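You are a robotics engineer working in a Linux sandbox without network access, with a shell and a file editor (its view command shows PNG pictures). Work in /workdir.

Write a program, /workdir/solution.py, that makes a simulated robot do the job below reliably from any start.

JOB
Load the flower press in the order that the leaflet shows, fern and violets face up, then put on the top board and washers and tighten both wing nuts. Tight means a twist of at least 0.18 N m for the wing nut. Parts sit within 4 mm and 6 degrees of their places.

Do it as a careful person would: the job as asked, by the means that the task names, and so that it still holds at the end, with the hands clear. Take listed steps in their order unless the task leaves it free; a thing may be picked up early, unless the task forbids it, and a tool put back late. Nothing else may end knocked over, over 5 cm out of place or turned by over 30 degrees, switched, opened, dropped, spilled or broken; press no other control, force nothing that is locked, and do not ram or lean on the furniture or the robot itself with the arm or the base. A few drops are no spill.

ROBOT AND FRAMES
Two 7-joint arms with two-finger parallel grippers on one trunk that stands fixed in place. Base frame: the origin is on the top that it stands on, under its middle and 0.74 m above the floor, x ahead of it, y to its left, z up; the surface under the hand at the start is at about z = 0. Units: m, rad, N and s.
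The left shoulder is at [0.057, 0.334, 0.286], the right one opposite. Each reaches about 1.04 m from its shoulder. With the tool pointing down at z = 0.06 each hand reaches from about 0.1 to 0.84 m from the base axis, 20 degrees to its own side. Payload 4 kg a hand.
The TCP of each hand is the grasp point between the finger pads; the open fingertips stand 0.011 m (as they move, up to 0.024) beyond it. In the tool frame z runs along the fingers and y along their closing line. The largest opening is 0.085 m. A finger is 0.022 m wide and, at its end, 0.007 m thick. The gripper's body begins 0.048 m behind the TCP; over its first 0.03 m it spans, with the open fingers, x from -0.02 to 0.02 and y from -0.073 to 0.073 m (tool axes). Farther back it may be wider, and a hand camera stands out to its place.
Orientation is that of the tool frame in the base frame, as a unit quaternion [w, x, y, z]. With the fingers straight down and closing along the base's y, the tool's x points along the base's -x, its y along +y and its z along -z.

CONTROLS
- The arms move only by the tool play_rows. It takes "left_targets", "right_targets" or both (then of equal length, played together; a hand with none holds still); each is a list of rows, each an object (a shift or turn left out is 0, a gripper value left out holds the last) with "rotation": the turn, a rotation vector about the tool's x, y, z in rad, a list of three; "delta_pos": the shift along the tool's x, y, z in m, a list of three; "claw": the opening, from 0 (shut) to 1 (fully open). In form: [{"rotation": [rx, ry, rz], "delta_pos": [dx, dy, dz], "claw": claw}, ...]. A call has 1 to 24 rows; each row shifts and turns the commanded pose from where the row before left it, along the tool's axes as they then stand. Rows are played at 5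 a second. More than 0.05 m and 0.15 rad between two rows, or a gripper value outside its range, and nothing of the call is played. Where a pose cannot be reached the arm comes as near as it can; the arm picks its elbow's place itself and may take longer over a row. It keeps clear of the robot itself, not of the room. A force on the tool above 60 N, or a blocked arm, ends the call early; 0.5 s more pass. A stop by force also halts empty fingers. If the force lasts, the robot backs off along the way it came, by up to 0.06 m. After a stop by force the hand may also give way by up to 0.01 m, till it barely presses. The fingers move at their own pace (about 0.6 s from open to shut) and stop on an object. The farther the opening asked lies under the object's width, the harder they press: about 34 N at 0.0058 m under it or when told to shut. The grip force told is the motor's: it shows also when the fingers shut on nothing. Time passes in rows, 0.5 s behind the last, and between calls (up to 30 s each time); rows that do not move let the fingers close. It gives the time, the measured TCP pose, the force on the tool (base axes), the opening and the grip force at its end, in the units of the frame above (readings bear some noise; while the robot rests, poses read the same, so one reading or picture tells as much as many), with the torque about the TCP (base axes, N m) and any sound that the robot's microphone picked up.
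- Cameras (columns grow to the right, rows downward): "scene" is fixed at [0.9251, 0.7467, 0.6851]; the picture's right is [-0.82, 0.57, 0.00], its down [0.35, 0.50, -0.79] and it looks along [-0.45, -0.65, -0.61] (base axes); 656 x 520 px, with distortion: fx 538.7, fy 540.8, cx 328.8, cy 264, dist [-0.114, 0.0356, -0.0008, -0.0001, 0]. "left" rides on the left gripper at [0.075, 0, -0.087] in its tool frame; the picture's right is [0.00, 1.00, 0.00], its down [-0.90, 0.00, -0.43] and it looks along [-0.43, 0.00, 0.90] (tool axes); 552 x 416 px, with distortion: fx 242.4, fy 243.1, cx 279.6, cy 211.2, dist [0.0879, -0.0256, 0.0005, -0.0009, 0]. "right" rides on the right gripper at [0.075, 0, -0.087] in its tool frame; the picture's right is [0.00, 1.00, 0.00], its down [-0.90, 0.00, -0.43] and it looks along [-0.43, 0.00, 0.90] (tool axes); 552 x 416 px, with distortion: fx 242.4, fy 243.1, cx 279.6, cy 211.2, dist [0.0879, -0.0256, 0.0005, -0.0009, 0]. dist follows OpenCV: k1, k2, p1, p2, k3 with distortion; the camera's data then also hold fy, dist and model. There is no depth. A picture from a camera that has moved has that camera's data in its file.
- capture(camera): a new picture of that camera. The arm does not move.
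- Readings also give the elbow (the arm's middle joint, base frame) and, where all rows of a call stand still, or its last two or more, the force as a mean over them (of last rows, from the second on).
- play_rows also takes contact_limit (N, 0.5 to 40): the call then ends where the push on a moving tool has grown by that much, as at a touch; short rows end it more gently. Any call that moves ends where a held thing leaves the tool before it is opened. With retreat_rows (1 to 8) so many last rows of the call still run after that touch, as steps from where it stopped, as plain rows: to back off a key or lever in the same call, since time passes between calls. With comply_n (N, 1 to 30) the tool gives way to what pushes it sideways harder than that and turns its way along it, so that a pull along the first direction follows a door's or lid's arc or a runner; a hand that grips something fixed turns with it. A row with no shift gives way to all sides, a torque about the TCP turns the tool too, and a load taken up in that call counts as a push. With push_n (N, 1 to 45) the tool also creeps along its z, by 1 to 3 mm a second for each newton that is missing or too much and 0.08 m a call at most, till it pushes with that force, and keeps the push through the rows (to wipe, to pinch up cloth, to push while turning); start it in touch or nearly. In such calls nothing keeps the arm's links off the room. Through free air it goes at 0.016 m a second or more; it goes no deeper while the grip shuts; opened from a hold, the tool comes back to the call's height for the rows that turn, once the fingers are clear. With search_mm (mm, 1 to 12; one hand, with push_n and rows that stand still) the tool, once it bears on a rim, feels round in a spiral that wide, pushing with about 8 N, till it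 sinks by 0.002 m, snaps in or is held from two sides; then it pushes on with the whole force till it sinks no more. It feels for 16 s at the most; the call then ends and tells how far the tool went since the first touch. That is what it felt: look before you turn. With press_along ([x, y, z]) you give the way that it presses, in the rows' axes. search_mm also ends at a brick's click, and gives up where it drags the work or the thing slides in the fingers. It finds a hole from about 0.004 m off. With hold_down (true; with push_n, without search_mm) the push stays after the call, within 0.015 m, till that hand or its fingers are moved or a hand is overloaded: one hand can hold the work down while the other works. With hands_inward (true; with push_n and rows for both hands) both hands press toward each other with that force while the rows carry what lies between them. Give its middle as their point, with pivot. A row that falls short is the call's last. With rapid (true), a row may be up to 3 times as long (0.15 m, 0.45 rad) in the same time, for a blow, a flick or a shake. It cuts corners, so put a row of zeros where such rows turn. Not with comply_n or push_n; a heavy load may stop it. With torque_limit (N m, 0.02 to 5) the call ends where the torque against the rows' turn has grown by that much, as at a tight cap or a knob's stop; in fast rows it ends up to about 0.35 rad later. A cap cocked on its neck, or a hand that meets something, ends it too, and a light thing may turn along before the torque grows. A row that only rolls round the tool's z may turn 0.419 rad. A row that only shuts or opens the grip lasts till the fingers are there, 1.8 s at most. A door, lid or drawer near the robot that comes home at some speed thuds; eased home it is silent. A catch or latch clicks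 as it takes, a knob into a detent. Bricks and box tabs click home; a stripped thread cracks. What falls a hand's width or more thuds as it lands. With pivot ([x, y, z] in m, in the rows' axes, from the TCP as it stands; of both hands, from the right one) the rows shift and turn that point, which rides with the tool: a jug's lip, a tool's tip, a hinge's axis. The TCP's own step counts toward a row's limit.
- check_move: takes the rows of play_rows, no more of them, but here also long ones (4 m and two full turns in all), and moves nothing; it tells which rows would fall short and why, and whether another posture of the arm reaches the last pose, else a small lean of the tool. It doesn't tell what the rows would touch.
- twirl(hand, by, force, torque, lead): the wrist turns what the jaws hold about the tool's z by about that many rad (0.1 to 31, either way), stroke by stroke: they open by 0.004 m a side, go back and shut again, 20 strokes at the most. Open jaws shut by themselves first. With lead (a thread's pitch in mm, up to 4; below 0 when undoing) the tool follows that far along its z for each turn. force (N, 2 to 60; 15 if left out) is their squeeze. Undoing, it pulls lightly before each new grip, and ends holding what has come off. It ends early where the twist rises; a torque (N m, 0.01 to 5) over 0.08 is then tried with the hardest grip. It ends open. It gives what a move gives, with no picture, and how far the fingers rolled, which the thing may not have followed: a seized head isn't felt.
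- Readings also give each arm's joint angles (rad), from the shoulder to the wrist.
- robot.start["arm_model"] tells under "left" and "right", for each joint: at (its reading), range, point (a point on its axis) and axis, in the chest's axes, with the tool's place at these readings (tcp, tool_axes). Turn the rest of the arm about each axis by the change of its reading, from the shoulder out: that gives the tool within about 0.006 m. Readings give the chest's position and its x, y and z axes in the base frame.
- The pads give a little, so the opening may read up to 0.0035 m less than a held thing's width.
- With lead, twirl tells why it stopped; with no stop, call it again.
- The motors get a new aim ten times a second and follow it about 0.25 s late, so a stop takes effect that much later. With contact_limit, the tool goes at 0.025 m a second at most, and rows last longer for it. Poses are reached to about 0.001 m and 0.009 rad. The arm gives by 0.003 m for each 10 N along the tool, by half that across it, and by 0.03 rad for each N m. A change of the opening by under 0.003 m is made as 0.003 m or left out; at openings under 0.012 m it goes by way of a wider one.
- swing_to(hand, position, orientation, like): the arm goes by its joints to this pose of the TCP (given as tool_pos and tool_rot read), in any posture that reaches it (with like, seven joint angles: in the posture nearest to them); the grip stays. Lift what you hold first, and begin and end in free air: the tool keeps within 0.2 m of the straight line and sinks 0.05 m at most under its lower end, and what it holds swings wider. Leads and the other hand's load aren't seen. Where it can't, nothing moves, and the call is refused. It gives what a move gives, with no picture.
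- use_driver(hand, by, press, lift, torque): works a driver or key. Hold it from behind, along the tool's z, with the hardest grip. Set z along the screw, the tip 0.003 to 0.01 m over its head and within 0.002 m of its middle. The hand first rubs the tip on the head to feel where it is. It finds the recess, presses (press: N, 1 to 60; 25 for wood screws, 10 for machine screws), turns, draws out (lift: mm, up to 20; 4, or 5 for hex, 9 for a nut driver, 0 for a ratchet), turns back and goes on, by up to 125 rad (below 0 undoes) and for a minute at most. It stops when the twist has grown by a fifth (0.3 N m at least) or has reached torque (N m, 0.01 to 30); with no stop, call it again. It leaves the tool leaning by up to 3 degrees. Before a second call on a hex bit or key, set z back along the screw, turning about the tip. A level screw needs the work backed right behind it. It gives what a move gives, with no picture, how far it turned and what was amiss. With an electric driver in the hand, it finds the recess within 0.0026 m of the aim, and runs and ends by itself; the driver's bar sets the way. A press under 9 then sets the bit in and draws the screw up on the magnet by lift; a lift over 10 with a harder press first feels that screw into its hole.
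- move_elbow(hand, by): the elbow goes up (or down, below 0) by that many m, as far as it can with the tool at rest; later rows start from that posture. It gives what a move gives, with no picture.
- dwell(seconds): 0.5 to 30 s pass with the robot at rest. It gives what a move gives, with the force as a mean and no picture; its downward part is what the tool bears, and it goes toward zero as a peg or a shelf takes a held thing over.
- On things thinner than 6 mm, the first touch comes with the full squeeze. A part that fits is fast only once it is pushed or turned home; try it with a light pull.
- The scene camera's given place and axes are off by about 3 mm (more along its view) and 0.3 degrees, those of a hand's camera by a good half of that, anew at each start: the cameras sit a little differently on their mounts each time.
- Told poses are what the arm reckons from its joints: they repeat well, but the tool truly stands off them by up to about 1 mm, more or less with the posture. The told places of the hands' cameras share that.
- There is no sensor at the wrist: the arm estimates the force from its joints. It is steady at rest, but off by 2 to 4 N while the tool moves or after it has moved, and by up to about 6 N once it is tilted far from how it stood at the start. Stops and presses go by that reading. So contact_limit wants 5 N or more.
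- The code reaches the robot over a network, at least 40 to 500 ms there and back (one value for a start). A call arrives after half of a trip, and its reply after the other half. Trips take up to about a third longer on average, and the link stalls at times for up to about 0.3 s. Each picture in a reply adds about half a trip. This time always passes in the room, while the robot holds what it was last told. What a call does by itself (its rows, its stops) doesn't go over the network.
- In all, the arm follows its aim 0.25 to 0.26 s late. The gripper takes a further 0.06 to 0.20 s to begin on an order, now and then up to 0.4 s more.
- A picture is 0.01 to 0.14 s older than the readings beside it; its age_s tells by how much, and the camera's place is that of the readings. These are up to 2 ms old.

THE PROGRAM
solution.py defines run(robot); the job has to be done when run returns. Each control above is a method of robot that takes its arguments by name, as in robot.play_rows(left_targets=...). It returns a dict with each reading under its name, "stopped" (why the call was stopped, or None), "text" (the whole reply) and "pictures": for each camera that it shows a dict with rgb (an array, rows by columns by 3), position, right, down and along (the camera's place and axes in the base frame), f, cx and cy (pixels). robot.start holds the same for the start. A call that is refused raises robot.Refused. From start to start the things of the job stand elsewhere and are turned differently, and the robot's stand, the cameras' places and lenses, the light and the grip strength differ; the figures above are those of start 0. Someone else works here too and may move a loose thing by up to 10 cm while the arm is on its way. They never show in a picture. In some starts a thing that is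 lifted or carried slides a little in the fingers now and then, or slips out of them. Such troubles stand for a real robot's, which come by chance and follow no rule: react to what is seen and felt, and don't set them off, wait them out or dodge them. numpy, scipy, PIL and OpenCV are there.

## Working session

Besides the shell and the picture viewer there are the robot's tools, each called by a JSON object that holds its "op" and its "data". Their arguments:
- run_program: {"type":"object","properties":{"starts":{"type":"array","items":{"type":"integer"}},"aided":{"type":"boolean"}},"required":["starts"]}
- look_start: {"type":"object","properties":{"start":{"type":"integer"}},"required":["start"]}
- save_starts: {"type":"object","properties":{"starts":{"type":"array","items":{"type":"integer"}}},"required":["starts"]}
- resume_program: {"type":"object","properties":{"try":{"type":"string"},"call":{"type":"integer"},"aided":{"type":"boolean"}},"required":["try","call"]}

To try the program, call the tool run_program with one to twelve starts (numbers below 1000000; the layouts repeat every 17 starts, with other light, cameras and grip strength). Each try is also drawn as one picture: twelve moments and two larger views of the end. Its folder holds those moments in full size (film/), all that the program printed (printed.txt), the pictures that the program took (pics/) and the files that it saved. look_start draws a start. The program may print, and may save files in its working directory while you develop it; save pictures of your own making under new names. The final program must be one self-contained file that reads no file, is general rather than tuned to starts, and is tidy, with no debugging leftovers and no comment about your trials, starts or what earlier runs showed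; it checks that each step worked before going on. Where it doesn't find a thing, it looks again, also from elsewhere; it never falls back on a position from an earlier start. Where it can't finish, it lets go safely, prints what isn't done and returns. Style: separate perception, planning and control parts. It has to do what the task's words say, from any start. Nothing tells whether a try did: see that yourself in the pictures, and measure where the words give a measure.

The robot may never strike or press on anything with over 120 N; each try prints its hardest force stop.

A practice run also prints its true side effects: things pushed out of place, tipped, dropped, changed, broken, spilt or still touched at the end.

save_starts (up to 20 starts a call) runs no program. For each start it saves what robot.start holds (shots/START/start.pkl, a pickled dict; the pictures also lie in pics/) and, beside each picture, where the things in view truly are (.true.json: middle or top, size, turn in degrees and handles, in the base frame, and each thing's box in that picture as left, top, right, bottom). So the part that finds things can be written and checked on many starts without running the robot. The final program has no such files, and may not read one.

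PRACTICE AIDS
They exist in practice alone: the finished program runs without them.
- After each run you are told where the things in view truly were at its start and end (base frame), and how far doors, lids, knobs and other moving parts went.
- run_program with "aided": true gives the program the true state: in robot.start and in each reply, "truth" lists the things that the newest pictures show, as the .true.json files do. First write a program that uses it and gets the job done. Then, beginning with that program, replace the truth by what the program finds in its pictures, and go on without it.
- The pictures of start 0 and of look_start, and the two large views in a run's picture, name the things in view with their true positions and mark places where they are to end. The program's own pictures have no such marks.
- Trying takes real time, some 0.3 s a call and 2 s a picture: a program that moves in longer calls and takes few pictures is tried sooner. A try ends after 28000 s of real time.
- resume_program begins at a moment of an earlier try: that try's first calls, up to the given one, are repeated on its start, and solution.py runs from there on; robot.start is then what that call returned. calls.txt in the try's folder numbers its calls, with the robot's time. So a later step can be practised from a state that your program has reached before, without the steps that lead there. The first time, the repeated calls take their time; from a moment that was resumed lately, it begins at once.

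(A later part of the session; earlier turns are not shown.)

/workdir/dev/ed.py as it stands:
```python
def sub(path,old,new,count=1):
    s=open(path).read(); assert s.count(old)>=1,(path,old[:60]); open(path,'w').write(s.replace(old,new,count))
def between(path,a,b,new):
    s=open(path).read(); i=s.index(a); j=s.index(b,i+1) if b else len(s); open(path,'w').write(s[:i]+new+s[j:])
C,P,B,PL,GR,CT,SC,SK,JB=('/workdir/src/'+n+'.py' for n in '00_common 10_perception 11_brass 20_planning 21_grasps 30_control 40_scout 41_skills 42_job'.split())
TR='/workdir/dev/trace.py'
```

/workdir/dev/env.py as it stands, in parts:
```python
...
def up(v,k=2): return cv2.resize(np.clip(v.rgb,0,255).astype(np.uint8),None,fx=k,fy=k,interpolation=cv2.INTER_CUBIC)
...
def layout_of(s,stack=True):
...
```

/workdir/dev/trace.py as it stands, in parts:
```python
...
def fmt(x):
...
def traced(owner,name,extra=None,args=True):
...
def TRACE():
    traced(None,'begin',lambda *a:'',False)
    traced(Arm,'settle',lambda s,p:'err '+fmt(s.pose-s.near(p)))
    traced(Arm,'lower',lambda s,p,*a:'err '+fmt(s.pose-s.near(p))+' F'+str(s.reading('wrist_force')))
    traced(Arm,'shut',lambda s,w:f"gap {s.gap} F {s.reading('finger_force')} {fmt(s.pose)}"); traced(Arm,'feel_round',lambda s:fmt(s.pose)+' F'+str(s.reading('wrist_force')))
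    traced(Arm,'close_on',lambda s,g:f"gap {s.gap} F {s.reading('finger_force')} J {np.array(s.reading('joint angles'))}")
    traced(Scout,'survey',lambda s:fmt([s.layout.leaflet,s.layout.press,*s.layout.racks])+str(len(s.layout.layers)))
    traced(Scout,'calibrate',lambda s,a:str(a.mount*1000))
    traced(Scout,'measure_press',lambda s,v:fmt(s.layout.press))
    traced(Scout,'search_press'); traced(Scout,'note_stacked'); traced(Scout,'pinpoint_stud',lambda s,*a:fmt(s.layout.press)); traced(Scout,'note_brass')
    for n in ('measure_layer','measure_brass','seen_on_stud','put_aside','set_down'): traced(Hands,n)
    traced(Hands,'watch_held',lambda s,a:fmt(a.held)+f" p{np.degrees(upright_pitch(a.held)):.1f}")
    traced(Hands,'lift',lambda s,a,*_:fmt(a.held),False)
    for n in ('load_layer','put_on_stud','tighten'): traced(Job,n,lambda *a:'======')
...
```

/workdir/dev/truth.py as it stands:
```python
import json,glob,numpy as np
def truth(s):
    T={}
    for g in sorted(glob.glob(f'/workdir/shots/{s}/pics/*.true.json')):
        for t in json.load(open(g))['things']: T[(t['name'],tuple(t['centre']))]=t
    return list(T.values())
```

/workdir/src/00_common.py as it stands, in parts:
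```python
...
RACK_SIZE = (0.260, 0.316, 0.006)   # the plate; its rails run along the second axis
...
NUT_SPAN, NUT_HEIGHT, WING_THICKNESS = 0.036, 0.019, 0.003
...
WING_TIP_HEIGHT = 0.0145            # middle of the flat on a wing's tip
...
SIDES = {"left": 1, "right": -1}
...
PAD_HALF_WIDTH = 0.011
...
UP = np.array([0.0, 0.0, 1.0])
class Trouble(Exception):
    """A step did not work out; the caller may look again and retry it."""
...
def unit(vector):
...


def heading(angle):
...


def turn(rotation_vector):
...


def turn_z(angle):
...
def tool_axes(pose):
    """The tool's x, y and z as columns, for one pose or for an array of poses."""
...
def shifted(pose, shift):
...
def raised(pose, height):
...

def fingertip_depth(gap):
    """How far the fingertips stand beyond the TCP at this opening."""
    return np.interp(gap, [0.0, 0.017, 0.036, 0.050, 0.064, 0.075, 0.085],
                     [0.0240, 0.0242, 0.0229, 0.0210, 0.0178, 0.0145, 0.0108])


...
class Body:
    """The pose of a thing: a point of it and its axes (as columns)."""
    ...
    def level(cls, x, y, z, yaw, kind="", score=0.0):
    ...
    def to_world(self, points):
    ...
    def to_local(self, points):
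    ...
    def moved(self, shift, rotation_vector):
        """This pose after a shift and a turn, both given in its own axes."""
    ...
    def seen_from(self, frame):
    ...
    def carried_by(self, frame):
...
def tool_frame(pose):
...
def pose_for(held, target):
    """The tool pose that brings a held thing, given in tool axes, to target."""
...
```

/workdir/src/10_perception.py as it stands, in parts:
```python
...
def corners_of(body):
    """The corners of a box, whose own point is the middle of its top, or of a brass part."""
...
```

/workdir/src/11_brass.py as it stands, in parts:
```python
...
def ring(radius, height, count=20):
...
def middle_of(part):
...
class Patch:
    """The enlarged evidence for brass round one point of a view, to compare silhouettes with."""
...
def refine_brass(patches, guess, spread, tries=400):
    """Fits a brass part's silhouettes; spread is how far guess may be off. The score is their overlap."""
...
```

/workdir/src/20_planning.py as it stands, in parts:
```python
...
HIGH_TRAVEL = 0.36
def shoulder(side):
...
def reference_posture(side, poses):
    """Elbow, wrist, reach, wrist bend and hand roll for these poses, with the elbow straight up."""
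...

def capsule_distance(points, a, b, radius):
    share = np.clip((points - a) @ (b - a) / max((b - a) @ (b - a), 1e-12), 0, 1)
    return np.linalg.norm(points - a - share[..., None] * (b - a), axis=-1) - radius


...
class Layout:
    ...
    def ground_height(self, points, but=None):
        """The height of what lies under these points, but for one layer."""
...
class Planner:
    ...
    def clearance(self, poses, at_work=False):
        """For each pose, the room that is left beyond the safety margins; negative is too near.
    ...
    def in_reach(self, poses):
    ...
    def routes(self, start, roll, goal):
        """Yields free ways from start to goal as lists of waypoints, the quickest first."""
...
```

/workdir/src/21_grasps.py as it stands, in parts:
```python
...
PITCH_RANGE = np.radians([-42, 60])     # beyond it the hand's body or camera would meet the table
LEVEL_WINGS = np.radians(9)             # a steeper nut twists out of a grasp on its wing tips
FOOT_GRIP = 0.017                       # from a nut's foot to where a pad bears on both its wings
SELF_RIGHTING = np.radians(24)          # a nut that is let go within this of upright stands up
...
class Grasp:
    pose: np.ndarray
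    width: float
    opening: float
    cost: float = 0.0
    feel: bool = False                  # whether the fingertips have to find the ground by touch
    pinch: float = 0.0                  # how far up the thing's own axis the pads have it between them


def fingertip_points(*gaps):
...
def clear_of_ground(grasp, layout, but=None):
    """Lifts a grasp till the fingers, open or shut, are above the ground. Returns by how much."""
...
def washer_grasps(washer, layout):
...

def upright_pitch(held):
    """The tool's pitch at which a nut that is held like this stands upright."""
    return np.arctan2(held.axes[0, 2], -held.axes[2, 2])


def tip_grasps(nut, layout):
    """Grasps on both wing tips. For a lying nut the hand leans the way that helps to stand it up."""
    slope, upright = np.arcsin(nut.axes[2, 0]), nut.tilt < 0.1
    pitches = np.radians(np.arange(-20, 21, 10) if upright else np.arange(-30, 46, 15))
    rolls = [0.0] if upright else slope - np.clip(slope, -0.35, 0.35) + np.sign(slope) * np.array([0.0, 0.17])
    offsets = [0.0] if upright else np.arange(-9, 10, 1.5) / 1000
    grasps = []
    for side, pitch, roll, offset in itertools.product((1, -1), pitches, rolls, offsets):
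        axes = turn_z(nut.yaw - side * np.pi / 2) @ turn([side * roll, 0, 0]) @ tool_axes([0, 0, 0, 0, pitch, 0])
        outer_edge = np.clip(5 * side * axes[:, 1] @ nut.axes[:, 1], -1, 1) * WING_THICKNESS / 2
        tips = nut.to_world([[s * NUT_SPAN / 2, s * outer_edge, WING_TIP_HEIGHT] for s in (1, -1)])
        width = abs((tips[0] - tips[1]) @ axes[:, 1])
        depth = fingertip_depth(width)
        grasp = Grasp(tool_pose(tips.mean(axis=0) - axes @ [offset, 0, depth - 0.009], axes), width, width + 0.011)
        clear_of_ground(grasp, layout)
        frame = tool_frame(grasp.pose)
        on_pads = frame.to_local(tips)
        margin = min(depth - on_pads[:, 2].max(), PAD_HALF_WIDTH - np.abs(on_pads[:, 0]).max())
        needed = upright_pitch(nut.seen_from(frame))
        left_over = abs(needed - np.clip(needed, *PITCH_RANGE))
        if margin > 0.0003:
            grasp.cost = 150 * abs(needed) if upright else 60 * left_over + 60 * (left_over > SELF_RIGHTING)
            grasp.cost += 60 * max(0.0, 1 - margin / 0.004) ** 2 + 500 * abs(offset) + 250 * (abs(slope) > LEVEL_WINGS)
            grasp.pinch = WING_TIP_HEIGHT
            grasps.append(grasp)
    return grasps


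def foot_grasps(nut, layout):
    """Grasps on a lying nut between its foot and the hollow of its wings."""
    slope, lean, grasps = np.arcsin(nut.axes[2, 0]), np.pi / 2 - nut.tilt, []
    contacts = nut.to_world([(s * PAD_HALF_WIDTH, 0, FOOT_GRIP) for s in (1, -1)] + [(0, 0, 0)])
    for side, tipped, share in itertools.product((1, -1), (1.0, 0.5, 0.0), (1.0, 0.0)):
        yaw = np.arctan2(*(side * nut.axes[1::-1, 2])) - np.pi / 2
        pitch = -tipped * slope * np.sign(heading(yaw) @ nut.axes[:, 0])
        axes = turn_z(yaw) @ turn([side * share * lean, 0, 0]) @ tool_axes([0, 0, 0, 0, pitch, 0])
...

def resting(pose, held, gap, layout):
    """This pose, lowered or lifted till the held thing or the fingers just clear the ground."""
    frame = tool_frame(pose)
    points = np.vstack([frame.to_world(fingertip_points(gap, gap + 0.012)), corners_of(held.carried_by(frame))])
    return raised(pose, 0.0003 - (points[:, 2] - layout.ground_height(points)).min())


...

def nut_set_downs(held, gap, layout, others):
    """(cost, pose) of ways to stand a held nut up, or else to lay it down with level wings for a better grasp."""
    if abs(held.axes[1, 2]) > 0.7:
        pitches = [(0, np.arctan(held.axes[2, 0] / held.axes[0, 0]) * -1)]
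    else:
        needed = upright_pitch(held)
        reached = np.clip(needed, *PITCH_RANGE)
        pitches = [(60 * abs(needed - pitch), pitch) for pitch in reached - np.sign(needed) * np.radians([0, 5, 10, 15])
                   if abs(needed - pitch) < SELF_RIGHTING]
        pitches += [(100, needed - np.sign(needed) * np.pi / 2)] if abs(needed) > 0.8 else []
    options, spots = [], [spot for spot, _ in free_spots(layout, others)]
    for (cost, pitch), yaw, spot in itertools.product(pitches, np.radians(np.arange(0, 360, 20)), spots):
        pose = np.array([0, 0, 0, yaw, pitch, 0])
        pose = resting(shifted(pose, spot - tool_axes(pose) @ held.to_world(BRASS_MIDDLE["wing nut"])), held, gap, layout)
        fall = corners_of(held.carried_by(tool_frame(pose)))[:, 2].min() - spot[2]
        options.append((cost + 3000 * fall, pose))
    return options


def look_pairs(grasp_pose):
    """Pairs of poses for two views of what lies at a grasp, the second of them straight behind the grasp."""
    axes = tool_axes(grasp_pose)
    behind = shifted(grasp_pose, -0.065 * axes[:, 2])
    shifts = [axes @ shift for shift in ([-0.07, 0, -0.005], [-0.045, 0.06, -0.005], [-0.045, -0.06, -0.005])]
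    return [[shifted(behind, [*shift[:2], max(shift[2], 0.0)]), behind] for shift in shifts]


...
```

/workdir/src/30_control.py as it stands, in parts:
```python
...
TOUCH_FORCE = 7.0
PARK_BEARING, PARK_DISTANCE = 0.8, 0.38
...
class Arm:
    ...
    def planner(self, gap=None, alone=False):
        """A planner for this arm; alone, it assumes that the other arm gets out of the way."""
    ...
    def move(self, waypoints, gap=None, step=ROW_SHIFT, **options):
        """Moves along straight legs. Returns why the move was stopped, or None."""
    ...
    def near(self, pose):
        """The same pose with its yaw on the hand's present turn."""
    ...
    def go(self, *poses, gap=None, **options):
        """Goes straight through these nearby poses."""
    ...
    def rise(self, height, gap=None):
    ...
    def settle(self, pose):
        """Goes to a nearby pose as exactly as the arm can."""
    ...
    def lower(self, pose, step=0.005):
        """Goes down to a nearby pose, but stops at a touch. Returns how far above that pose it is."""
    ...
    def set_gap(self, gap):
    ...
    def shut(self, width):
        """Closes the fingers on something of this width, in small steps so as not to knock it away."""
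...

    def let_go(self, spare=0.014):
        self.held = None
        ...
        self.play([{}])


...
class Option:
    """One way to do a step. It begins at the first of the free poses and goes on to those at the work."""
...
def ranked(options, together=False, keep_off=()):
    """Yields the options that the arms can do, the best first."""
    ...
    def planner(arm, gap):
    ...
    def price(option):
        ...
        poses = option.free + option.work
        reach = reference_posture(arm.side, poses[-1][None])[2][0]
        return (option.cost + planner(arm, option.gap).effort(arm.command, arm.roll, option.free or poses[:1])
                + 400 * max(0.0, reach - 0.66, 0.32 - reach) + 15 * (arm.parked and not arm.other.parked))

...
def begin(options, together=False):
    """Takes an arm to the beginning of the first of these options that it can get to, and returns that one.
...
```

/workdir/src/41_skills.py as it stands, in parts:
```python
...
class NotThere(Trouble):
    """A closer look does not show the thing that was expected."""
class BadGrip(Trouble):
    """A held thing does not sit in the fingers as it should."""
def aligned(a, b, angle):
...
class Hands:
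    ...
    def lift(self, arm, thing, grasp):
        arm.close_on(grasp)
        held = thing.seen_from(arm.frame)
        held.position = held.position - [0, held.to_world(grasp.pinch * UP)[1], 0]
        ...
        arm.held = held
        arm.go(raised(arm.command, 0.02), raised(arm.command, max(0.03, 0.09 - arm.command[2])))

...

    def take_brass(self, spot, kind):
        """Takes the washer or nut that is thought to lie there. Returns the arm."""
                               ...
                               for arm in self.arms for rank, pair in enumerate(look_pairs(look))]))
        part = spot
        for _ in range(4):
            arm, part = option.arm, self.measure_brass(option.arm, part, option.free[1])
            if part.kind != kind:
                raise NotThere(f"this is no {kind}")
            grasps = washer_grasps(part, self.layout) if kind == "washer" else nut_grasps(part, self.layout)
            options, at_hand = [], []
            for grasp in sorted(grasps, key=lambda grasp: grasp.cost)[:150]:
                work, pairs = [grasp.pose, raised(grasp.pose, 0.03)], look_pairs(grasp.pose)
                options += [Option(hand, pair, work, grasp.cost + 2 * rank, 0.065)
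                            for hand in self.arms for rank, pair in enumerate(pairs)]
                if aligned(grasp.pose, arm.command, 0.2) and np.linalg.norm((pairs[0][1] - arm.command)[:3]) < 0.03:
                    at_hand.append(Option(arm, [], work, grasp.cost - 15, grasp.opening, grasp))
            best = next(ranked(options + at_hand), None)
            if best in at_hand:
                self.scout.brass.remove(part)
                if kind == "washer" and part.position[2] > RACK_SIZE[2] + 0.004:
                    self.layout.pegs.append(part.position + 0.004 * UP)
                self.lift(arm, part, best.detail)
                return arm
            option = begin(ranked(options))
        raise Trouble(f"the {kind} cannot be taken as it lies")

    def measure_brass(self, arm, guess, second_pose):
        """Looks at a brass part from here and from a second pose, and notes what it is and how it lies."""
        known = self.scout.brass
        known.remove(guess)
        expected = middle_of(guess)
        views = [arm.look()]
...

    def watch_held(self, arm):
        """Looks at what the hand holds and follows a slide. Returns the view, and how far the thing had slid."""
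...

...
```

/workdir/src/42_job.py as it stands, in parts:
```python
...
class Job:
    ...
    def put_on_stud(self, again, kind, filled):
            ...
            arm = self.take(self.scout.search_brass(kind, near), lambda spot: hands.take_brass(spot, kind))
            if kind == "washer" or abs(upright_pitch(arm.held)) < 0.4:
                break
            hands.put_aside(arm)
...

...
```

{"op": "run_program", "data": {"starts": [3,0,4,8], "aided": true}}

```text
start 3: the program ran to its end; ended at 299 s after 240 calls; force stops 0; side effects: none; picture: runs/022_start3/film.png
truly, at the start (base frame, m): press base middle [0.45, -0.02, 0.032], turned 90.0 degrees; vent card middle [0.598, -0.289, 0.016], turned 80.0 degrees; fern blotter middle [0.431, 0.245, 0.015], turned 96.0 degrees; cover blotter middle [0.437, -0.26, 0.015], turned 80.0 degrees; vent card middle [0.356, -0.246, 0.016], turned 80.0 degrees; violet blotter middle [0.518, -0.274, 0.015], turned 80.0 degrees; cover blotter middle [0.595, 0.263, 0.015], turned 96.0 degrees; vent card middle [0.513, 0.254, 0.016], turned 96.0 degrees; top board middle [0.35, 0.237, 0.02], turned 96.0 degrees; washer middle [0.414, -0.392, 0.015], turned 80.0 degrees; washer middle [0.418, 0.379, 0.015], turned 96.0 degrees; wing nut middle [0.515, -0.401, 0.013], turned 78.0 degrees; wing nut middle [0.497, 0.387, 0.016], turned -174.0 degrees; right sheet rack middle [0.469, 0.276, 0.009], turned 96.0 degrees; left sheet rack middle [0.473, -0.293, 0.009], turned 80.0 degrees; flower press leaflet middle [0.17, -0.014, 0.133], turned 92.0 degrees
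truly, at the end (base frame, m): press base middle [0.45, -0.02, 0.032], turned 90.0 degrees; vent card middle [0.598, -0.288, 0.016], turned 80.0 degrees; fern blotter middle [0.431, 0.245, 0.015], turned 96.0 degrees; cover blotter middle [0.437, -0.26, 0.015], turned 80.0 degrees; vent card middle [0.356, -0.246, 0.016], turned 80.0 degrees; violet blotter middle [0.518, -0.274, 0.015], turned 80.0 degrees; cover blotter middle [0.595, 0.263, 0.015], turned 96.0 degrees; vent card middle [0.513, 0.254, 0.016], turned 96.0 degrees; top board middle [0.35, 0.237, 0.02], turned 96.0 degrees; washer middle [0.415, -0.392, 0.015], turned 80.0 degrees; washer middle [0.418, 0.379, 0.015], turned 96.0 degrees; wing nut middle [0.57, -0.399, 0.012], turned 79.0 degrees; wing nut middle [0.497, 0.387, 0.016], turned -174.0 degrees; left sheet rack middle [0.473, -0.293, 0.009], turned 80.0 degrees
(-15, 'slow', 0) ok 36.0/41 (90, 23); foot ok 17.3/38 (90, 23); foot ok 17.3/39 (90, 23); foot ok 17.3/37 (90, 23); foot ok 17.3/39 (90, 23); foot ok 17.3/38 (90, 23); foot ok 17.3/37 (90, 23); foot ok 17.3/39 (90, 23); foot ok 17.3/38 (117, 21); (-30, 'slow', 0) FAIL rm can get there (117, 21); (-15, 'slow', 1.5) FAIL rm can get there (117, 21); (-15, 'fast', 0) FAIL rm can get there (117, 21); robot time 299.0 cpu 20 pics 56

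start 0: the program ran to its end; ended at 344 s after 321 calls; force stops 0; side effects: none; picture: runs/022_start0/film.png
truly, at the start (base frame, m): press base middle [0.45, 0.08, 0.032], turned 90.0 degrees; vent card middle [0.584, -0.146, 0.016], turned 92.0 degrees; fern blotter middle [0.439, 0.335, 0.015], turned 97.0 degrees; cover blotter middle [0.42, -0.152, 0.015], turned 92.0 degrees; vent card middle [0.338, -0.156, 0.016], turned 92.0 degrees; violet blotter middle [0.502, -0.149, 0.015], turned 92.0 degrees; cover blotter middle [0.601, 0.356, 0.015], turned 97.0 degrees; vent card middle [0.52, 0.345, 0.016], turned 97.0 degrees; top board middle [0.357, 0.324, 0.02], turned 97.0 degrees; washer middle [0.426, -0.286, 0.015], turned 92.0 degrees; washer middle [0.422, 0.468, 0.015], turned 97.0 degrees; wing nut middle [0.496, -0.302, 0.013], turned 64.0 degrees; wing nut middle [0.502, 0.478, 0.016], turned -173.0 degrees; left sheet rack middle [0.462, -0.177, 0.009], turned 92.0 degrees; right sheet rack middle [0.476, 0.366, 0.009], turned 97.0 degrees; flower press leaflet middle [0.175, -0.016, 0.133], turned 92.0 degrees
truly, at the end (base frame, m): press base middle [0.45, 0.08, 0.032], turned 90.0 degrees; vent card middle [0.584, -0.146, 0.016], turned 92.0 degrees; fern blotter middle [0.439, 0.335, 0.015], turned 97.0 degrees; cover blotter middle [0.42, -0.152, 0.015], turned 92.0 degrees; vent card middle [0.338, -0.156, 0.016], turned 92.0 degrees; violet blotter middle [0.502, -0.149, 0.015], turned 92.0 degrees; cover blotter middle [0.601, 0.356, 0.015], turned 97.0 degrees; vent card middle [0.52, 0.345, 0.016], turned 97.0 degrees; top board middle [0.357, 0.324, 0.02], turned 97.0 degrees; washer middle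 [0.427, -0.286, 0.015], turned 92.0 degrees; washer middle [0.422, 0.468, 0.015], turned 97.0 degrees; wing nut middle [0.518, -0.265, 0.013], turned 41.0 degrees; wing nut middle [0.502, 0.478, 0.016], turned -173.0 degrees; left sheet rack middle [0.462, -0.177, 0.009], turned 92.0 degrees; flower press leaflet middle [0.175, -0.016, 0.133], turned 92.0 degrees
(-15, 'slow', 0) ok 36.0/33 (90, 23); foot ok 17.2/21 (90, 23); foot ok 17.2/29 (90, 23); foot ok 17.2/21 (90, 23); (-30, 'slow', 0) FAIL rm can get there (90, 23); foot ok 17.2/31 (90, 23); foot ok 17.2/34 (90, 23); foot ok 17.2/34 (90, 23); foot ok 17.2/29 (90, 23); foot ok 17.2/23 (90, 23); foot ok 17.2/34 (90, 23); foot ok 17.2/34 (90, 23); robot time 343.5 cpu 29 pics 76

start 4: the program ran to its end; ended at 333 s after 287 calls; force stops 0; side effects: none; picture: runs/022_start4/film.png
truly, at the start (base frame, m): press base middle [0.45, -0.02, 0.032], turned 90.0 degrees; vent card middle [0.608, -0.248, 0.016], turned 94.0 degrees; fern blotter middle [0.418, 0.235, 0.015], turned 83.0 degrees; cover blotter middle [0.444, -0.26, 0.015], turned 94.0 degrees; vent card middle [0.362, -0.266, 0.016], turned 94.0 degrees; violet blotter middle [0.526, -0.254, 0.015], turned 94.0 degrees; cover blotter middle [0.581, 0.216, 0.015], turned 83.0 degrees; vent card middle [0.499, 0.226, 0.016], turned 83.0 degrees; top board middle [0.336, 0.245, 0.02], turned 83.0 degrees; washer middle [0.455, -0.394, 0.015], turned 94.0 degrees; washer middle [0.434, 0.368, 0.015], turned 83.0 degrees; wing nut middle [0.525, -0.402, 0.013], turned -34.0 degrees; wing nut middle [0.514, 0.359, 0.016], turned 173.0 degrees; right sheet rack middle [0.462, 0.256, 0.009], turned 83.0 degrees; left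 sheet rack middle [0.487, -0.283, 0.009], turned 94.0 degrees; flower press leaflet middle [0.169, -0.026, 0.133], turned 89.0 degrees
truly, at the end (base frame, m): press base middle [0.45, -0.02, 0.032], turned 90.0 degrees; vent card middle [0.608, -0.248, 0.016], turned 94.0 degrees; fern blotter middle [0.418, 0.235, 0.015], turned 83.0 degrees; cover blotter middle [0.444, -0.26, 0.015], turned 94.0 degrees; vent card middle [0.362, -0.266, 0.016], turned 94.0 degrees; violet blotter middle [0.526, -0.254, 0.015], turned 94.0 degrees; cover blotter middle [0.581, 0.216, 0.015], turned 83.0 degrees; vent card middle [0.499, 0.226, 0.016], turned 83.0 degrees; top board middle [0.336, 0.245, 0.02], turned 83.0 degrees; washer middle [0.455, -0.394, 0.015], turned 94.0 degrees; washer middle [0.434, 0.368, 0.015], turned 83.0 degrees; wing nut middle [0.542, -0.37, 0.013], turned -39.0 degrees; wing nut middle [0.514, 0.359, 0.016], turned 173.0 degrees; left sheet rack middle [0.487, -0.283, 0.009], turned 94.0 degrees
(-15, 'slow', 0) ok 36.0/21 (90, 23); foot ok 17.3/21 (90, 23); foot ok 17.3/20 (90, 23); foot ok 17.3/22 (90, 23); foot ok 17.3/20 (90, 23); foot ok 17.3/19 (90, 23); foot ok 17.3/19 (90, 23); foot ok 17.3/19 (90, 23); foot ok 17.3/20 (90, 23); foot ok 17.3/22 (90, 23); foot ok 17.3/19 (90, 23); foot ok 17.3/21 (90, 23); robot time 332.7 cpu 21 pics 59

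start 8: the program ran to its end; ended at 118 s after 113 calls; force stops 0; side effects: none; picture: runs/022_start8/film.png
truly, at the start (base frame, m): press base middle [0.426, -0.018, 0.032], turned 110.0 degrees; vent card middle [0.374, -0.245, 0.016], turned 45.0 degrees; fern blotter middle [0.604, 0.223, 0.015], turned 40.0 degrees; cover blotter middle [0.258, -0.129, 0.015], turned 45.0 degrees; vent card middle [0.2, -0.071, 0.016], turned 45.0 degrees; violet blotter middle [0.316, -0.187, 0.015], turned 45.0 degrees; cover blotter middle [0.71, 0.097, 0.015], turned 40.0 degrees; vent card middle [0.657, 0.16, 0.016], turned 40.0 degrees; top board middle [0.552, 0.286, 0.02], turned 40.0 degrees; washer middle [0.164, -0.225, 0.015], turned 45.0 degrees; washer middle [0.707, 0.308, 0.015], turned 40.0 degrees; wing nut middle [0.215, -0.327, 0.007], turned -93.0 degrees; wing nut middle [0.759, 0.247, 0.016], turned 130.0 degrees; flower press leaflet middle [0.274, 0.24, 0.133], turned 45.0 degrees; left sheet rack middle [0.269, -0.177, 0.009], turned 45.0 degrees; right sheet rack middle [0.651, 0.208, 0.009], turned 40.0 degrees
truly, at the end (base frame, m): press base middle [0.426, -0.018, 0.032], turned 110.0 degrees; vent card middle [0.374, -0.245, 0.016], turned 45.0 degrees; fern blotter middle [0.604, 0.223, 0.015], turned 40.0 degrees; cover blotter middle [0.258, -0.129, 0.015], turned 45.0 degrees; vent card middle [0.2, -0.071, 0.016], turned 45.0 degrees; violet blotter middle [0.316, -0.187, 0.015], turned 45.0 degrees; cover blotter middle [0.71, 0.097, 0.015], turned 40.0 degrees; vent card middle [0.657, 0.16, 0.016], turned 40.0 degrees; top board middle [0.552, 0.286, 0.02], turned 40.0 degrees; washer middle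 [0.164, -0.225, 0.015], turned 45.0 degrees; washer middle [0.707, 0.308, 0.015], turned 40.0 degrees; wing nut middle [0.215, -0.327, 0.007], turned -93.0 degrees; wing nut middle [0.759, 0.247, 0.016], turned 130.0 degrees; left sheet rack middle [0.269, -0.177, 0.009], turned 45.0 degrees
foot FAIL rm can get there (90, 23); foot FAIL rm can get there (90, 23); foot FAIL rm can get there (90, 23); foot FAIL rm can get there (90, 23); foot FAIL rm can get there (90, 23); foot FAIL rm can get there (90, 23); foot FAIL rm can get there (90, 23); foot FAIL rm can get there (90, 23); foot FAIL rm can get there (90, 23); foot FAIL rm can get there (90, 23); foot FAIL rm can get there (90, 23); foot FAIL rm can get there (90, 23); robot time 117.7 cpu 17 pics 43
```

```bash
cd /workdir && python3 - <<'E'
exec(open('dev/ed.py').read())
sub(GR,'''    pinch: float = 0.0                  # how far up the thing's own axis the pads have it between them
''','''    pinch: float = 0.0                  # how far up the thing's own axis the pads have it between them
    sweep: np.ndarray = None            # if given, the open fingers only push the thing along this way
''')
between(GR,'def upright_pitch','def resting','''def upright_pitch(held):
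    """The tool's pitch at which a nut that is held by its wing tips stands upright."""
    return np.arctan2(held.axes[0, 2], -held.axes[2, 2])


def by_its_foot(held):
    return abs(held.axes[1, 2]) > 0.7


def tip_grasps(nut, layout):
    """Grasps on both wing tips, if these are level. For a lying nut the hand leans the way that stands it up."""
    if abs(nut.axes[2, 0]) > np.sin(LEVEL_WINGS):
        return []
    upright, depth, grasps = nut.tilt < 0.1, fingertip_depth(NUT_SPAN), []
    tips = nut.to_world([[side * NUT_SPAN / 2, 0, WING_TIP_HEIGHT] for side in (1, -1)])
    pitches = np.radians(np.arange(-20, 21, 10) if upright else np.arange(-40, 41, 10))
    offsets = [0.0] if upright else np.arange(-7.5, 8, 1.5) / 1000
    for side, pitch, offset in itertools.product((1, -1), pitches, offsets):
        pose = np.array([*tips.mean(axis=0), nut.yaw + side * np.pi / 2, pitch, 0])
        pose = shifted(pose, -tool_axes(pose) @ [offset, 0, depth - TIP_BITE])
        grasp = Grasp(pose, NUT_SPAN, NUT_SPAN + 0.011, pinch=WING_TIP_HEIGHT)
        clear_of_ground(grasp, layout)
        frame = tool_frame(grasp.pose)
        on_pads = frame.to_local(tips)
        margin = min(depth - on_pads[:, 2].max(), PAD_HALF_WIDTH - np.abs(on_pads[:, 0]).max())
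        needed = upright_pitch(nut.seen_from(frame))
        left_over = abs(needed - np.clip(needed, *PITCH_RANGE))
        if margin > 0.0012:
            grasp.cost = 150 * abs(needed) if upright else 70 + 20 * (left_over > SELF_RIGHTING)
            grasp.cost += 150 * max(0.0, 1 - margin / 0.005) ** 2 + 500 * abs(offset)
            grasps.append(grasp)
    return grasps


def foot_grasps(nut, layout):
    """Grasps on a nut that lies on its side, between its foot and the hollow of its wings."""
    if abs(nut.tilt - np.pi / 2) > 0.27:
        return []
    slope, depth, grasps = np.arcsin(nut.axes[2, 0]), fingertip_depth(FOOT_GRIP), []
    contacts = nut.to_world([(side * PAD_HALF_WIDTH, 0, FOOT_GRIP) for side in (1, -1)] + [(0, 0, 0)])
    for side, skew, spare in itertools.product((1, -1), (0, -0.15, 0.15), (0.013, 0.009)):
        yaw = np.arctan2(*(side * nut.axes[1::-1, 2])) - np.pi / 2
        pitch = skew - slope * np.sign(heading(yaw) @ nut.axes[:, 0])
        pose = np.array([*nut.to_world(FOOT_GRIP / 2 * UP), yaw, pitch, 0])
        pose = shifted(pose, -tool_axes(pose)[:, 2] * (depth - 0.005))
        grasp = Grasp(pose, FOOT_GRIP, FOOT_GRIP + spare, pinch=FOOT_GRIP / 2)
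        clear_of_ground(grasp, layout)
        margin = depth - tool_frame(grasp.pose).to_local(contacts)[:, 2].max()
        if margin > 0.0008:
            grasp.cost = 60 * max(0.0, 1 - margin / 0.004) ** 2 + 8 * (spare < 0.01) + 50 * abs(skew)
            grasps.append(grasp)
    return grasps


def sweeps(nut, layout):
    """Ways to push a nut with one finger from an awkward place onto open, level ground."""
    middle, opening, ways = middle_of(nut), 0.06, []
    for bearing, distance in itertools.product(np.radians(np.arange(0, 360, 20)), (0.025, 0.045)):
        along = heading(bearing)
        goal = middle + distance * along
        track = layout.ground_height(np.linspace(middle, goal, 6))
        if np.ptp(layout.ground_height(goal + np.vstack([ring(0.031, 0), ring(0.016, 0)]))) or np.diff(track).max() > 0:
            continue
        strain = min(reach_strain(side, np.array([*goal, 0, 0, 0])) for side in SIDES.values())
        for side, pitch in itertools.product((1, -1), (0, 0.3, -0.3, 0.6, -0.6)):
            pose = np.array([*(middle + 0.005 * along), bearing + side * np.pi / 2, pitch, 0])
            pose = shifted(pose, -tool_axes(pose) @ [-0.006 * np.sign(pitch), 0, fingertip_depth(opening)] - 0.01 * UP)
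            push = (distance + 0.012) * along
            passes = [Grasp(shifted(pose, share * push), opening, opening) for share in np.linspace(0, 1, 6)]
            lift = max(clear_of_ground(grasp, layout) for grasp in passes)
            if lift < 0.0135 + PAD_HALF_WIDTH * abs(np.sin(pitch)) / 2:
                cost = 200 + 4000 * lift + 300 * distance + 3 * strain
                ways.append(Grasp(raised(pose, lift), opening, opening, cost, sweep=push))
    return ways


def nut_grasps(nut, layout):
    return tip_grasps(nut, layout) + foot_grasps(nut, layout) + sweeps(nut, layout)


def tip_hold(held):
    """How a nut that one hand holds by its foot is to sit in the other hand, whose camera faces the first."""
    across = np.array([np.sign(held.axes[2, 1]), 0, 0])
    depth = fingertip_depth(NUT_SPAN) - TIP_BITE + WING_TIP_HEIGHT
    return Body(depth * UP, np.column_stack([np.cross(across, -UP), across, -UP]), held.kind)


def meeting_poses(giver_side):
    """(cost, pose) for the hand that takes a nut over in the air, each hand leaning to its own side."""
    return [(150 * z + 30 * abs(swing) + 40 * abs(pitch + 0.8), np.array([x, y, z, giver_side * np.pi / 2 + swing, pitch, 0]))
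            for x, y, z in itertools.product((0.4, 0.5, 0.6), (-0.15, 0.0, 0.15), (0.11, 0.17, 0.26))
            for swing in (0, -0.5, 0.5) for pitch in (-0.8, -0.55, -1.05)]


''')
sub(GR,'''FOOT_GRIP = 0.017 ''','''TIP_BITE = 0.009                        # how far the fingertips reach past a nut's wing tips
FOOT_GRIP = 0.017 ''')
between(GR,'def nut_set_downs','    options, spots','''def nut_set_downs(held, gap, layout, others):
    """(cost, pose) of ways to stand a held nut up, or else to lay it on its side."""
    needed = upright_pitch(held)
    reached = np.clip(needed, *PITCH_RANGE)
    pitches = [(60 * abs(needed - pitch), pitch) for pitch in reached - np.sign(needed) * np.radians([0, 5, 10, 15])
               if abs(needed - pitch) < SELF_RIGHTING]
    pitches += [(60, needed - np.sign(needed) * np.pi / 2)] if abs(needed) > 0.8 else []
    if by_its_foot(held):
        pitches = [(0, 0.0)]
''')
sub(PL,'''def capsule_distance(''','''def reach_strain(side, pose):
    """A cost that grows where the arm is nearly stretched out or folded up."""
    reach = reference_posture(side, pose[None])[2][0]
    return 400 * max(0.0, reach - 0.66, 0.32 - reach)


def capsule_distance(''')
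sub(CT,'''        reach = reference_posture(arm.side, poses[-1][None])[2][0]
''','')
sub(CT,"400 * max(0.0, reach - 0.66, 0.32 - reach) +","reach_strain(arm.side, poses[-1]) +")
sub(C,'''def fingertip_depth(gap):''','''def backed(pose, distance):
    """This pose, drawn back along the fingers."""
    return shifted(pose, -distance * tool_axes(pose)[:, 2])


def fingertip_depth(gap):''')
sub(GR,"behind = shifted(grasp_pose, -0.065 * axes[:, 2])","behind = backed(grasp_pose, 0.065)")
sub(GR,"        pose = shifted(pose, -tool_axes(pose)[:, 2] * (depth - 0.005))\n        grasp = Grasp(pose,","        grasp = Grasp(backed(pose, depth - 0.005),")
between(SK,'        part = spot\n','    def measure_brass','''        part = spot
        for _ in range(7):
            arm, part = option.arm, self.measure_brass(option.arm, part, option.free[1])
            if part.kind != kind:
                raise NotThere(f"this is no {kind}")
            options, at_hand = [], []
            for grasp in washer_grasps(part, self.layout) if kind == "washer" else nut_grasps(part, self.layout):
                work = [grasp.pose, raised(grasp.pose, 0.03) if grasp.sweep is None else shifted(grasp.pose, grasp.sweep)]
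                pairs = look_pairs(grasp.pose)
                options += [Option(hand, pair, work, grasp.cost + 2 * rank, 0.065)
                            for hand in self.arms for rank, pair in enumerate(pairs)]
                if aligned(grasp.pose, arm.command, 0.2) and np.linalg.norm((pairs[0][1] - arm.command)[:3]) < 0.03:
                    at_hand.append(Option(arm, [], work, grasp.cost - 15, grasp.opening, grasp))
            best = next(ranked(options + at_hand), None)
            if best in at_hand and best.detail.sweep is None:
                self.scout.brass.remove(part)
                if kind == "washer" and part.position[2] > RACK_SIZE[2] + 0.004:
                    self.layout.pegs.append(part.position + 0.004 * UP)
                self.lift(arm, part, best.detail)
                return arm
            if best in at_hand:
                arm.sweep(best.detail)
                part.position = part.position + 0.7 * best.detail.sweep
                options = self.first_looks(part)
            option = begin(ranked(options))
        raise Trouble(f"the {kind} cannot be taken as it lies")

''')
between(SK,'    def take_brass','        part = spot\n','''    def first_looks(self, spot):
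        looks = [np.array([*(middle_of(spot) + 0.015 * UP), yaw, pitch, 0])
                 for yaw in ALL_YAWS for pitch in (0, 0.35, -0.35, 0.7)]
        return [Option(arm, pair, cost=40 * abs(look[4]) + 2 * rank, gap=0.065)
                for look in looks for arm in self.arms for rank, pair in enumerate(look_pairs(look))]

    def take_brass(self, spot, kind):
        """Takes the washer or nut that is thought to lie there. Returns the arm."""
        option = begin(ranked(self.first_looks(spot)))
''')
sub(SK,'''    def watch_held(self, arm):''','''    def hand_over(self, giver):
        """Passes a nut that is held by its foot to the other hand, which takes it by its wing tips. Returns that arm."""
        taker, hold, options = giver.other, tip_hold(giver.held), []
        for cost, pose in meeting_poses(giver.side):
            behind = backed(pose, 0.07)
            looks = [[shifted(behind, side * tool_axes(pose)[:, 1]), behind] for side in (0.06, -0.06)]
            taking = next(ranked([Option(taker, pair, [pose], gap=0.065) for pair in looks]), None)
            if taking:
                offered = pose_for(giver.held, hold.carried_by(tool_frame(pose)))
                options.append(Option(giver, [offered, backed(offered, 0.07)], cost=cost, detail=taking))
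        taking = begin(ranked(options)).detail
        begin(iter([taking]), together=True)
        views = [taker.look()]
        taker.go(taking.free[1])
        guess = giver.held.carried_by(giver.frame)
        patches = [Patch(view, middle_of(guess)) for view in views + [taker.look()]]
        nut = refine_brass(patches, guess, np.array([0.004, 0.004, 0.004, 0, 0, 0.3]))
        if nut.score < 0.5:
            raise BadGrip("the wing nut does not sit in the fingers as it should")
        taker.take_over(pose_for(hold, nut), NUT_SPAN)
        taker.hold(nut, WING_TIP_HEIGHT)
        giver.let_go(0.008)
        giver.go(backed(giver.command, 0.07))
        return taker

    def watch_held(self, arm):''')
between(SK,'        held = thing.seen_from(arm.frame)','        arm.go(raised(arm.command, 0.02), raised(arm.command, max','''        arm.hold(thing, grasp.pinch)
''')
sub(CT,'''    def let_go(self''','''    def take_over(self, pose, width):
        """Goes in along the fingers and shuts them on what the other hand holds."""
        self.go(backed(pose, 0.035), gap=width + 0.012)
        self.settle(backed(pose, 0.035))
        blocked = self.move([self.near(pose)], step=0.005, contact_limit=TOUCH_FORCE)
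        if not blocked:
            self.shut(width)
        if blocked or abs(self.gap - width) > 0.003:
            self.set_gap(width + 0.012)
            self.go(backed(self.command, 0.07))
            raise Trouble("the hand did not get hold of what the other one offered")

    def sweep(self, grasp):
        """Goes down round a thing with open fingers and pushes it along the ground."""
        self.go(raised(grasp.pose, 0.022), gap=grasp.opening)
        if self.lower(grasp.pose) < 0.003:
            self.move([self.near(shifted(grasp.pose, grasp.sweep))], step=0.005, contact_limit=TOUCH_FORCE)
            self.go(shifted(self.command, -0.004 * unit(grasp.sweep)))
        self.rise(0.06)

    def hold(self, thing, pinch):
        """Notes what the fingers have shut on; they have centred it."""
        held = thing.seen_from(self.frame)
        held.position = held.position - [0, held.to_world(pinch * UP)[1], 0]
        if thing.kind == "washer":
            held = held.moved(np.zeros(3), np.arctan2(*(held.axes.T @ [-1, 0, 0])[1::-1]) * UP)
        elif thing.kind == "wing nut" and by_its_foot(held):
            flat = np.cross(UP, held.axes.T @ [0, np.sign(held.axes[1, 2]), 0])
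            held = held.moved(pinch * UP, flat).moved(-pinch * UP, np.zeros(3))
        self.held = held

    def let_go(self''')
sub(JB,'''            if kind == "washer" or abs(upright_pitch(arm.held)) < 0.4:
''','''            if kind == "wing nut" and by_its_foot(arm.held):
                arm = hands.hand_over(arm)
            if kind == "washer" or abs(upright_pitch(arm.held)) < 0.4:
''')
sub(TR,"'put_aside','set_down')","'put_aside','set_down','hand_over')")
sub(TR,"traced(Arm,'feel_round'","traced(Arm,'sweep'); traced(Arm,'take_over'); traced(Arm,'hold',lambda s,*a:fmt(s.held)); traced(Arm,'feel_round'")
E
cat > dev/w3.py <<'E'
exec(open('dev/env.py').read())
class FakeArm(Arm):
    def __init__(s,name,layout):
        s.name=name; s.side=SIDES[name]; s.layout=layout; s.held=None; s.parked=True; s.offset=np.zeros(3)
        b=s.side*PARK_BEARING; place=(shoulder(s.side)+PARK_DISTANCE*heading(b))*[1,1,0]+HIGH_TRAVEL*UP
        s.command=np.array([*place,b+s.side*np.pi,0,0])
    pose=property(lambda s:s.command); gap=0.065; roll=np.pi
    def reading(s,n): return reference_posture(s.side,s.command[None])[0][0]
def arms_of(L):
    a=[FakeArm(n,L) for n in SIDES]; a[0].other,a[1].other=a[::-1]; return a
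def lying(L,c,yaw,tilt,roll):
    ax=turn_z(yaw)@turn([np.radians(tilt),0,0])@turn_z(np.radians(roll))
    return Body(np.array(c)-ax@[0,0,0.0095],ax,'wing nut')
def best(L,arms,nut):
    t0=time.time(); gs=nut_grasps(nut,L); options=[]
    for g in gs:
        work=[g.pose, raised(g.pose,0.03) if g.sweep is None else shifted(g.pose,g.sweep)]
        options+=[Option(h,p,work,g.cost+2*r,0.065,g) for h in arms for r,p in enumerate(look_pairs(g.pose))]
    for o in itertools.islice(ranked(options),10):
        if next(o.arm.planner(0.065).routes(o.arm.command,np.pi,o.free[0]),None) is not None:
            g=o.detail; return o,f"{o.arm.name} {'sweep' if g.sweep is not None else 'foot' if g.width<0.02 else 'tip'} c{g.cost:.0f} p{np.degrees(g.pose[4]):.0f} [{len(gs)} {time.time()-t0:.1f}s]"
    return None,f'NONE [{len(gs)}]'
if __name__=='__main__':
  for s in range(17):
    L=layout_of(s); arms=arms_of(L)
    L.pegs=[np.array(t['centre'])+0.003*UP for t in truth(s) if t['name']=='washer']
    for t in truth(s):
        if t['name']=='wing nut' and t['tilt']>30:
            h=t['foot_top_z'][1]-t['foot_top_z'][0]; out=[]
            for flip in (0,np.pi):
                for roll in ((17,-17) if t['tilt']==90 and h>0.02 else (0,)):
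                    nut=lying(L,t['centre'],np.radians(t['yaw'])+flip,t['tilt'],roll)
                    c=corners_of(nut); pen=(c[:,2]-L.ground_height(c)).min()
                    if pen<-0.0025: continue
                    o,txt=best(L,arms,nut)
                    if o and o.detail.sweep is not None:
                        nut.position=nut.position+0.7*o.detail.sweep; txt+=' > '+best(L,arms,nut)[1]
                    out.append(txt)
            print(s,t['centre'][:2],t['tilt'],round(h*1000),out,flush=True)
E
python3 dev/lint.py; time python3 dev/w3.py
```

```text
undefined set()
unused {'ROW_ROLL', 'THREAD_PITCH'}
unknown attrs {'turn_tight'}
long lines 18
0 [0.496, -0.302] 90 14 ['right foot c0 p0 [272 0.9s]', 'right foot c0 p0 [282 1.0s]']
1 [0.35, 0.444] 90 14 ['left foot c13 p-9 [492 2.1s]', 'left foot c13 p-9 [502 2.1s]']
2 [0.703, -0.243] 90 23 ['right sweep c254 p0 [80 0.4s] > right foot c3 p-17 [228 1.1s]']
2 [0.026, 0.235] 90 14 ['left tip c76 p-40 [270 1.2s]', 'right sweep c235 p34 [182 1.1s] > right tip c90 p0 [430 1.8s]']
3 [0.515, -0.401] 90 14 ['right foot c0 p0 [352 1.3s]', 'right foot c0 p0 [352 1.3s]']
4 [0.525, -0.402] 90 14 ['right foot c0 p0 [302 1.0s]', 'right foot c0 p0 [302 1.1s]']
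6 [0.246, -0.264] 90 14 ['left sweep c267 p-34 [322 1.7s] > NONE [334]', 'NONE [320]']
7 [0.731, 0.371] 90 14 ['left foot c0 p0 [484 2.0s]', 'left foot c0 p0 [492 2.1s]']
8 [0.215, -0.327] 90 23 ['left sweep c265 p34 [110 0.6s] > left foot c3 p17 [188 1.0s]', 'left sweep c265 p34 [112 0.6s] > left sweep c229 p-17 [188 1.0s]', 'left sweep c265 p34 [124 0.6s] > left sweep c229 p-17 [188 0.9s]']
9 [0.469, -0.33] 90 23 ['right foot c3 p-17 [104 0.5s]', 'right foot c3 p-17 [104 0.5s]']
9 [0.39, 0.48] 86 15 []
10 [0.175, -0.288] 90 14 ['right tip c96 p-40 [288 1.0s]', 'right tip c76 p-40 [246 0.9s]']
10 [0.679, 0.305] 90 14 ['left foot c0 p0 [252 0.8s]', 'left foot c0 p0 [252 0.8s]']
11 [0.174, -0.282] 90 14 ['left foot c36 p0 [224 1.0s]', 'left tip c92 p10 [286 1.1s]']
11 [0.718, 0.373] 90 14 ['left foot c0 p0 [448 1.7s]', 'left foot c0 p0 [450 1.7s]']
12 [0.51, -0.358] 90 14 ['right foot c0 p0 [284 1.0s]', 'right foot c0 p0 [272 0.9s]']
13 [0.207, -0.277] 117 21 ['right tip c130 p-40 [182 0.8s]', 'left tip c124 p0 [196 0.9s]']
14 [0.2, -0.288] 90 14 ['left foot c0 p0 [272 0.9s]', 'left foot c0 p0 [272 0.9s]']
15 [0.507, -0.427] 132 23 ['right tip c104 p0 [130 0.6s]']
16 [0.691, 0.4] 90 14 ['left foot c0 p0 [542 2.2s]', 'left foot c0 p0 [542 2.2s]']
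real	1m9.424s
user	1m7.065s
sys	0m2.144s
```

```bash
cd /workdir && cat > dev/w6.py <<'E'
src=open('dev/w3.py').read().split("if __name__")[0]; exec(src)
s=6; L=layout_of(s); arms=arms_of(L); print(F(L.leaflet),[F(r) for r in L.racks])
t=[t for t in truth(s) if t['name']=='wing nut' and t['tilt']>30][0]
nut=lying(L,t['centre'],np.radians(t['yaw']),90,0)
for g in foot_grasps(nut,L)[::2]:
    for a in arms:
        p=a.planner(0.065,alone=True)
        pairs=look_pairs(g.pose)
        print(a.name,round(g.cost),np.degrees(g.pose[3:5]).round(),'reach',reference_posture(a.side,g.pose[None])[2].round(3),'bend',reference_posture(a.side,g.pose[None])[3].round(2),'clr',(p.clearance(g.pose,True)*1000).round(),[( p.in_reach(np.array(q)).all(),(p.clearance(np.array(q))*1000).round().tolist()) for q in pairs], next(a.planner(0.065).routes(a.command,np.pi,pairs[0][0]),None) is not None)
E
python3 dev/w6.py
```

```text
<leaflet [ 563.2 -241.9    0. ] y45.4 t60.0 s0.51> ['<rack [ 294. -182.    6.] y47.0 t0.0 s0.00>', '<rack [658. 206.   6.] y-130.0 t0.0 s0.00>']
left 0 [-138.    0.] reach [0.63] bend [1.01] clr [-52.] [(np.True_, [-11.0, -36.0]), (np.True_, [-38.0, -36.0]), (np.True_, [12.0, -36.0])] True
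right 0 [-138.    0.] reach [0.21] bend [0.] clr [-52.] [(np.False_, [-11.0, -36.0]), (np.False_, [-38.0, -36.0]), (np.False_, [12.0, -36.0])] False
left 13 [-138.   -9.] reach [0.61] bend [0.91] clr [-54.] [(np.True_, [-30.0, -47.0]), (np.True_, [-66.0, -47.0]), (np.True_, [8.0, -47.0])] True
right 13 [-138.   -9.] reach [0.25] bend [0.26] clr [-54.] [(np.False_, [-30.0, -47.0]), (np.True_, [-66.0, -47.0]), (np.False_, [8.0, -47.0])] False
left 13 [-138.    9.] reach [0.65] bend [1.15] clr [-42.] [(np.True_, [-1.0, -27.0]), (np.False_, [-9.0, -27.0]), (np.True_, [-7.0, -27.0])] True
right 13 [-138.    9.] reach [0.16] bend [0.34] clr [-42.] [(np.False_, [-16.0, -27.0]), (np.False_, [-9.0, -27.0]), (np.False_, [-24.0, -27.0])] False
left 0 [42.  0.] reach [0.63] bend [1.01] clr [-33.] [(np.True_, [-73.0, -33.0]), (np.True_, [-11.0, -33.0]), (np.True_, [-72.0, -33.0])] True
right 0 [42.  0.] reach [0.21] bend [0.] clr [-33.] [(np.False_, [-73.0, -33.0]), (np.False_, [-11.0, -33.0]), (np.False_, [-72.0, -33.0])] True
left 13 [42. -9.] reach [0.65] bend [1.15] clr [-27.] [(np.True_, [-54.0, -17.0]), (np.True_, [-9.0, -17.0]), (np.True_, [-59.0, -17.0])] True
right 13 [42. -9.] reach [0.16] bend [0.34] clr [-27.] [(np.False_, [-54.0, -17.0]), (np.False_, [-9.0, -17.0]), (np.False_, [-59.0, -17.0])] False
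left 13 [42.  9.] reach [0.61] bend [0.91] clr [-46.] [(np.True_, [-74.0, -41.0]), (np.True_, [-13.0, -41.0]), (np.True_, [-85.0, -41.0])] True
right 13 [42.  9.] reach [0.25] bend [0.26] clr [-46.] [(np.True_, [-74.0, -41.0]), (np.True_, [-13.0, -41.0]), (np.True_, [-85.0, -41.0])] True
```

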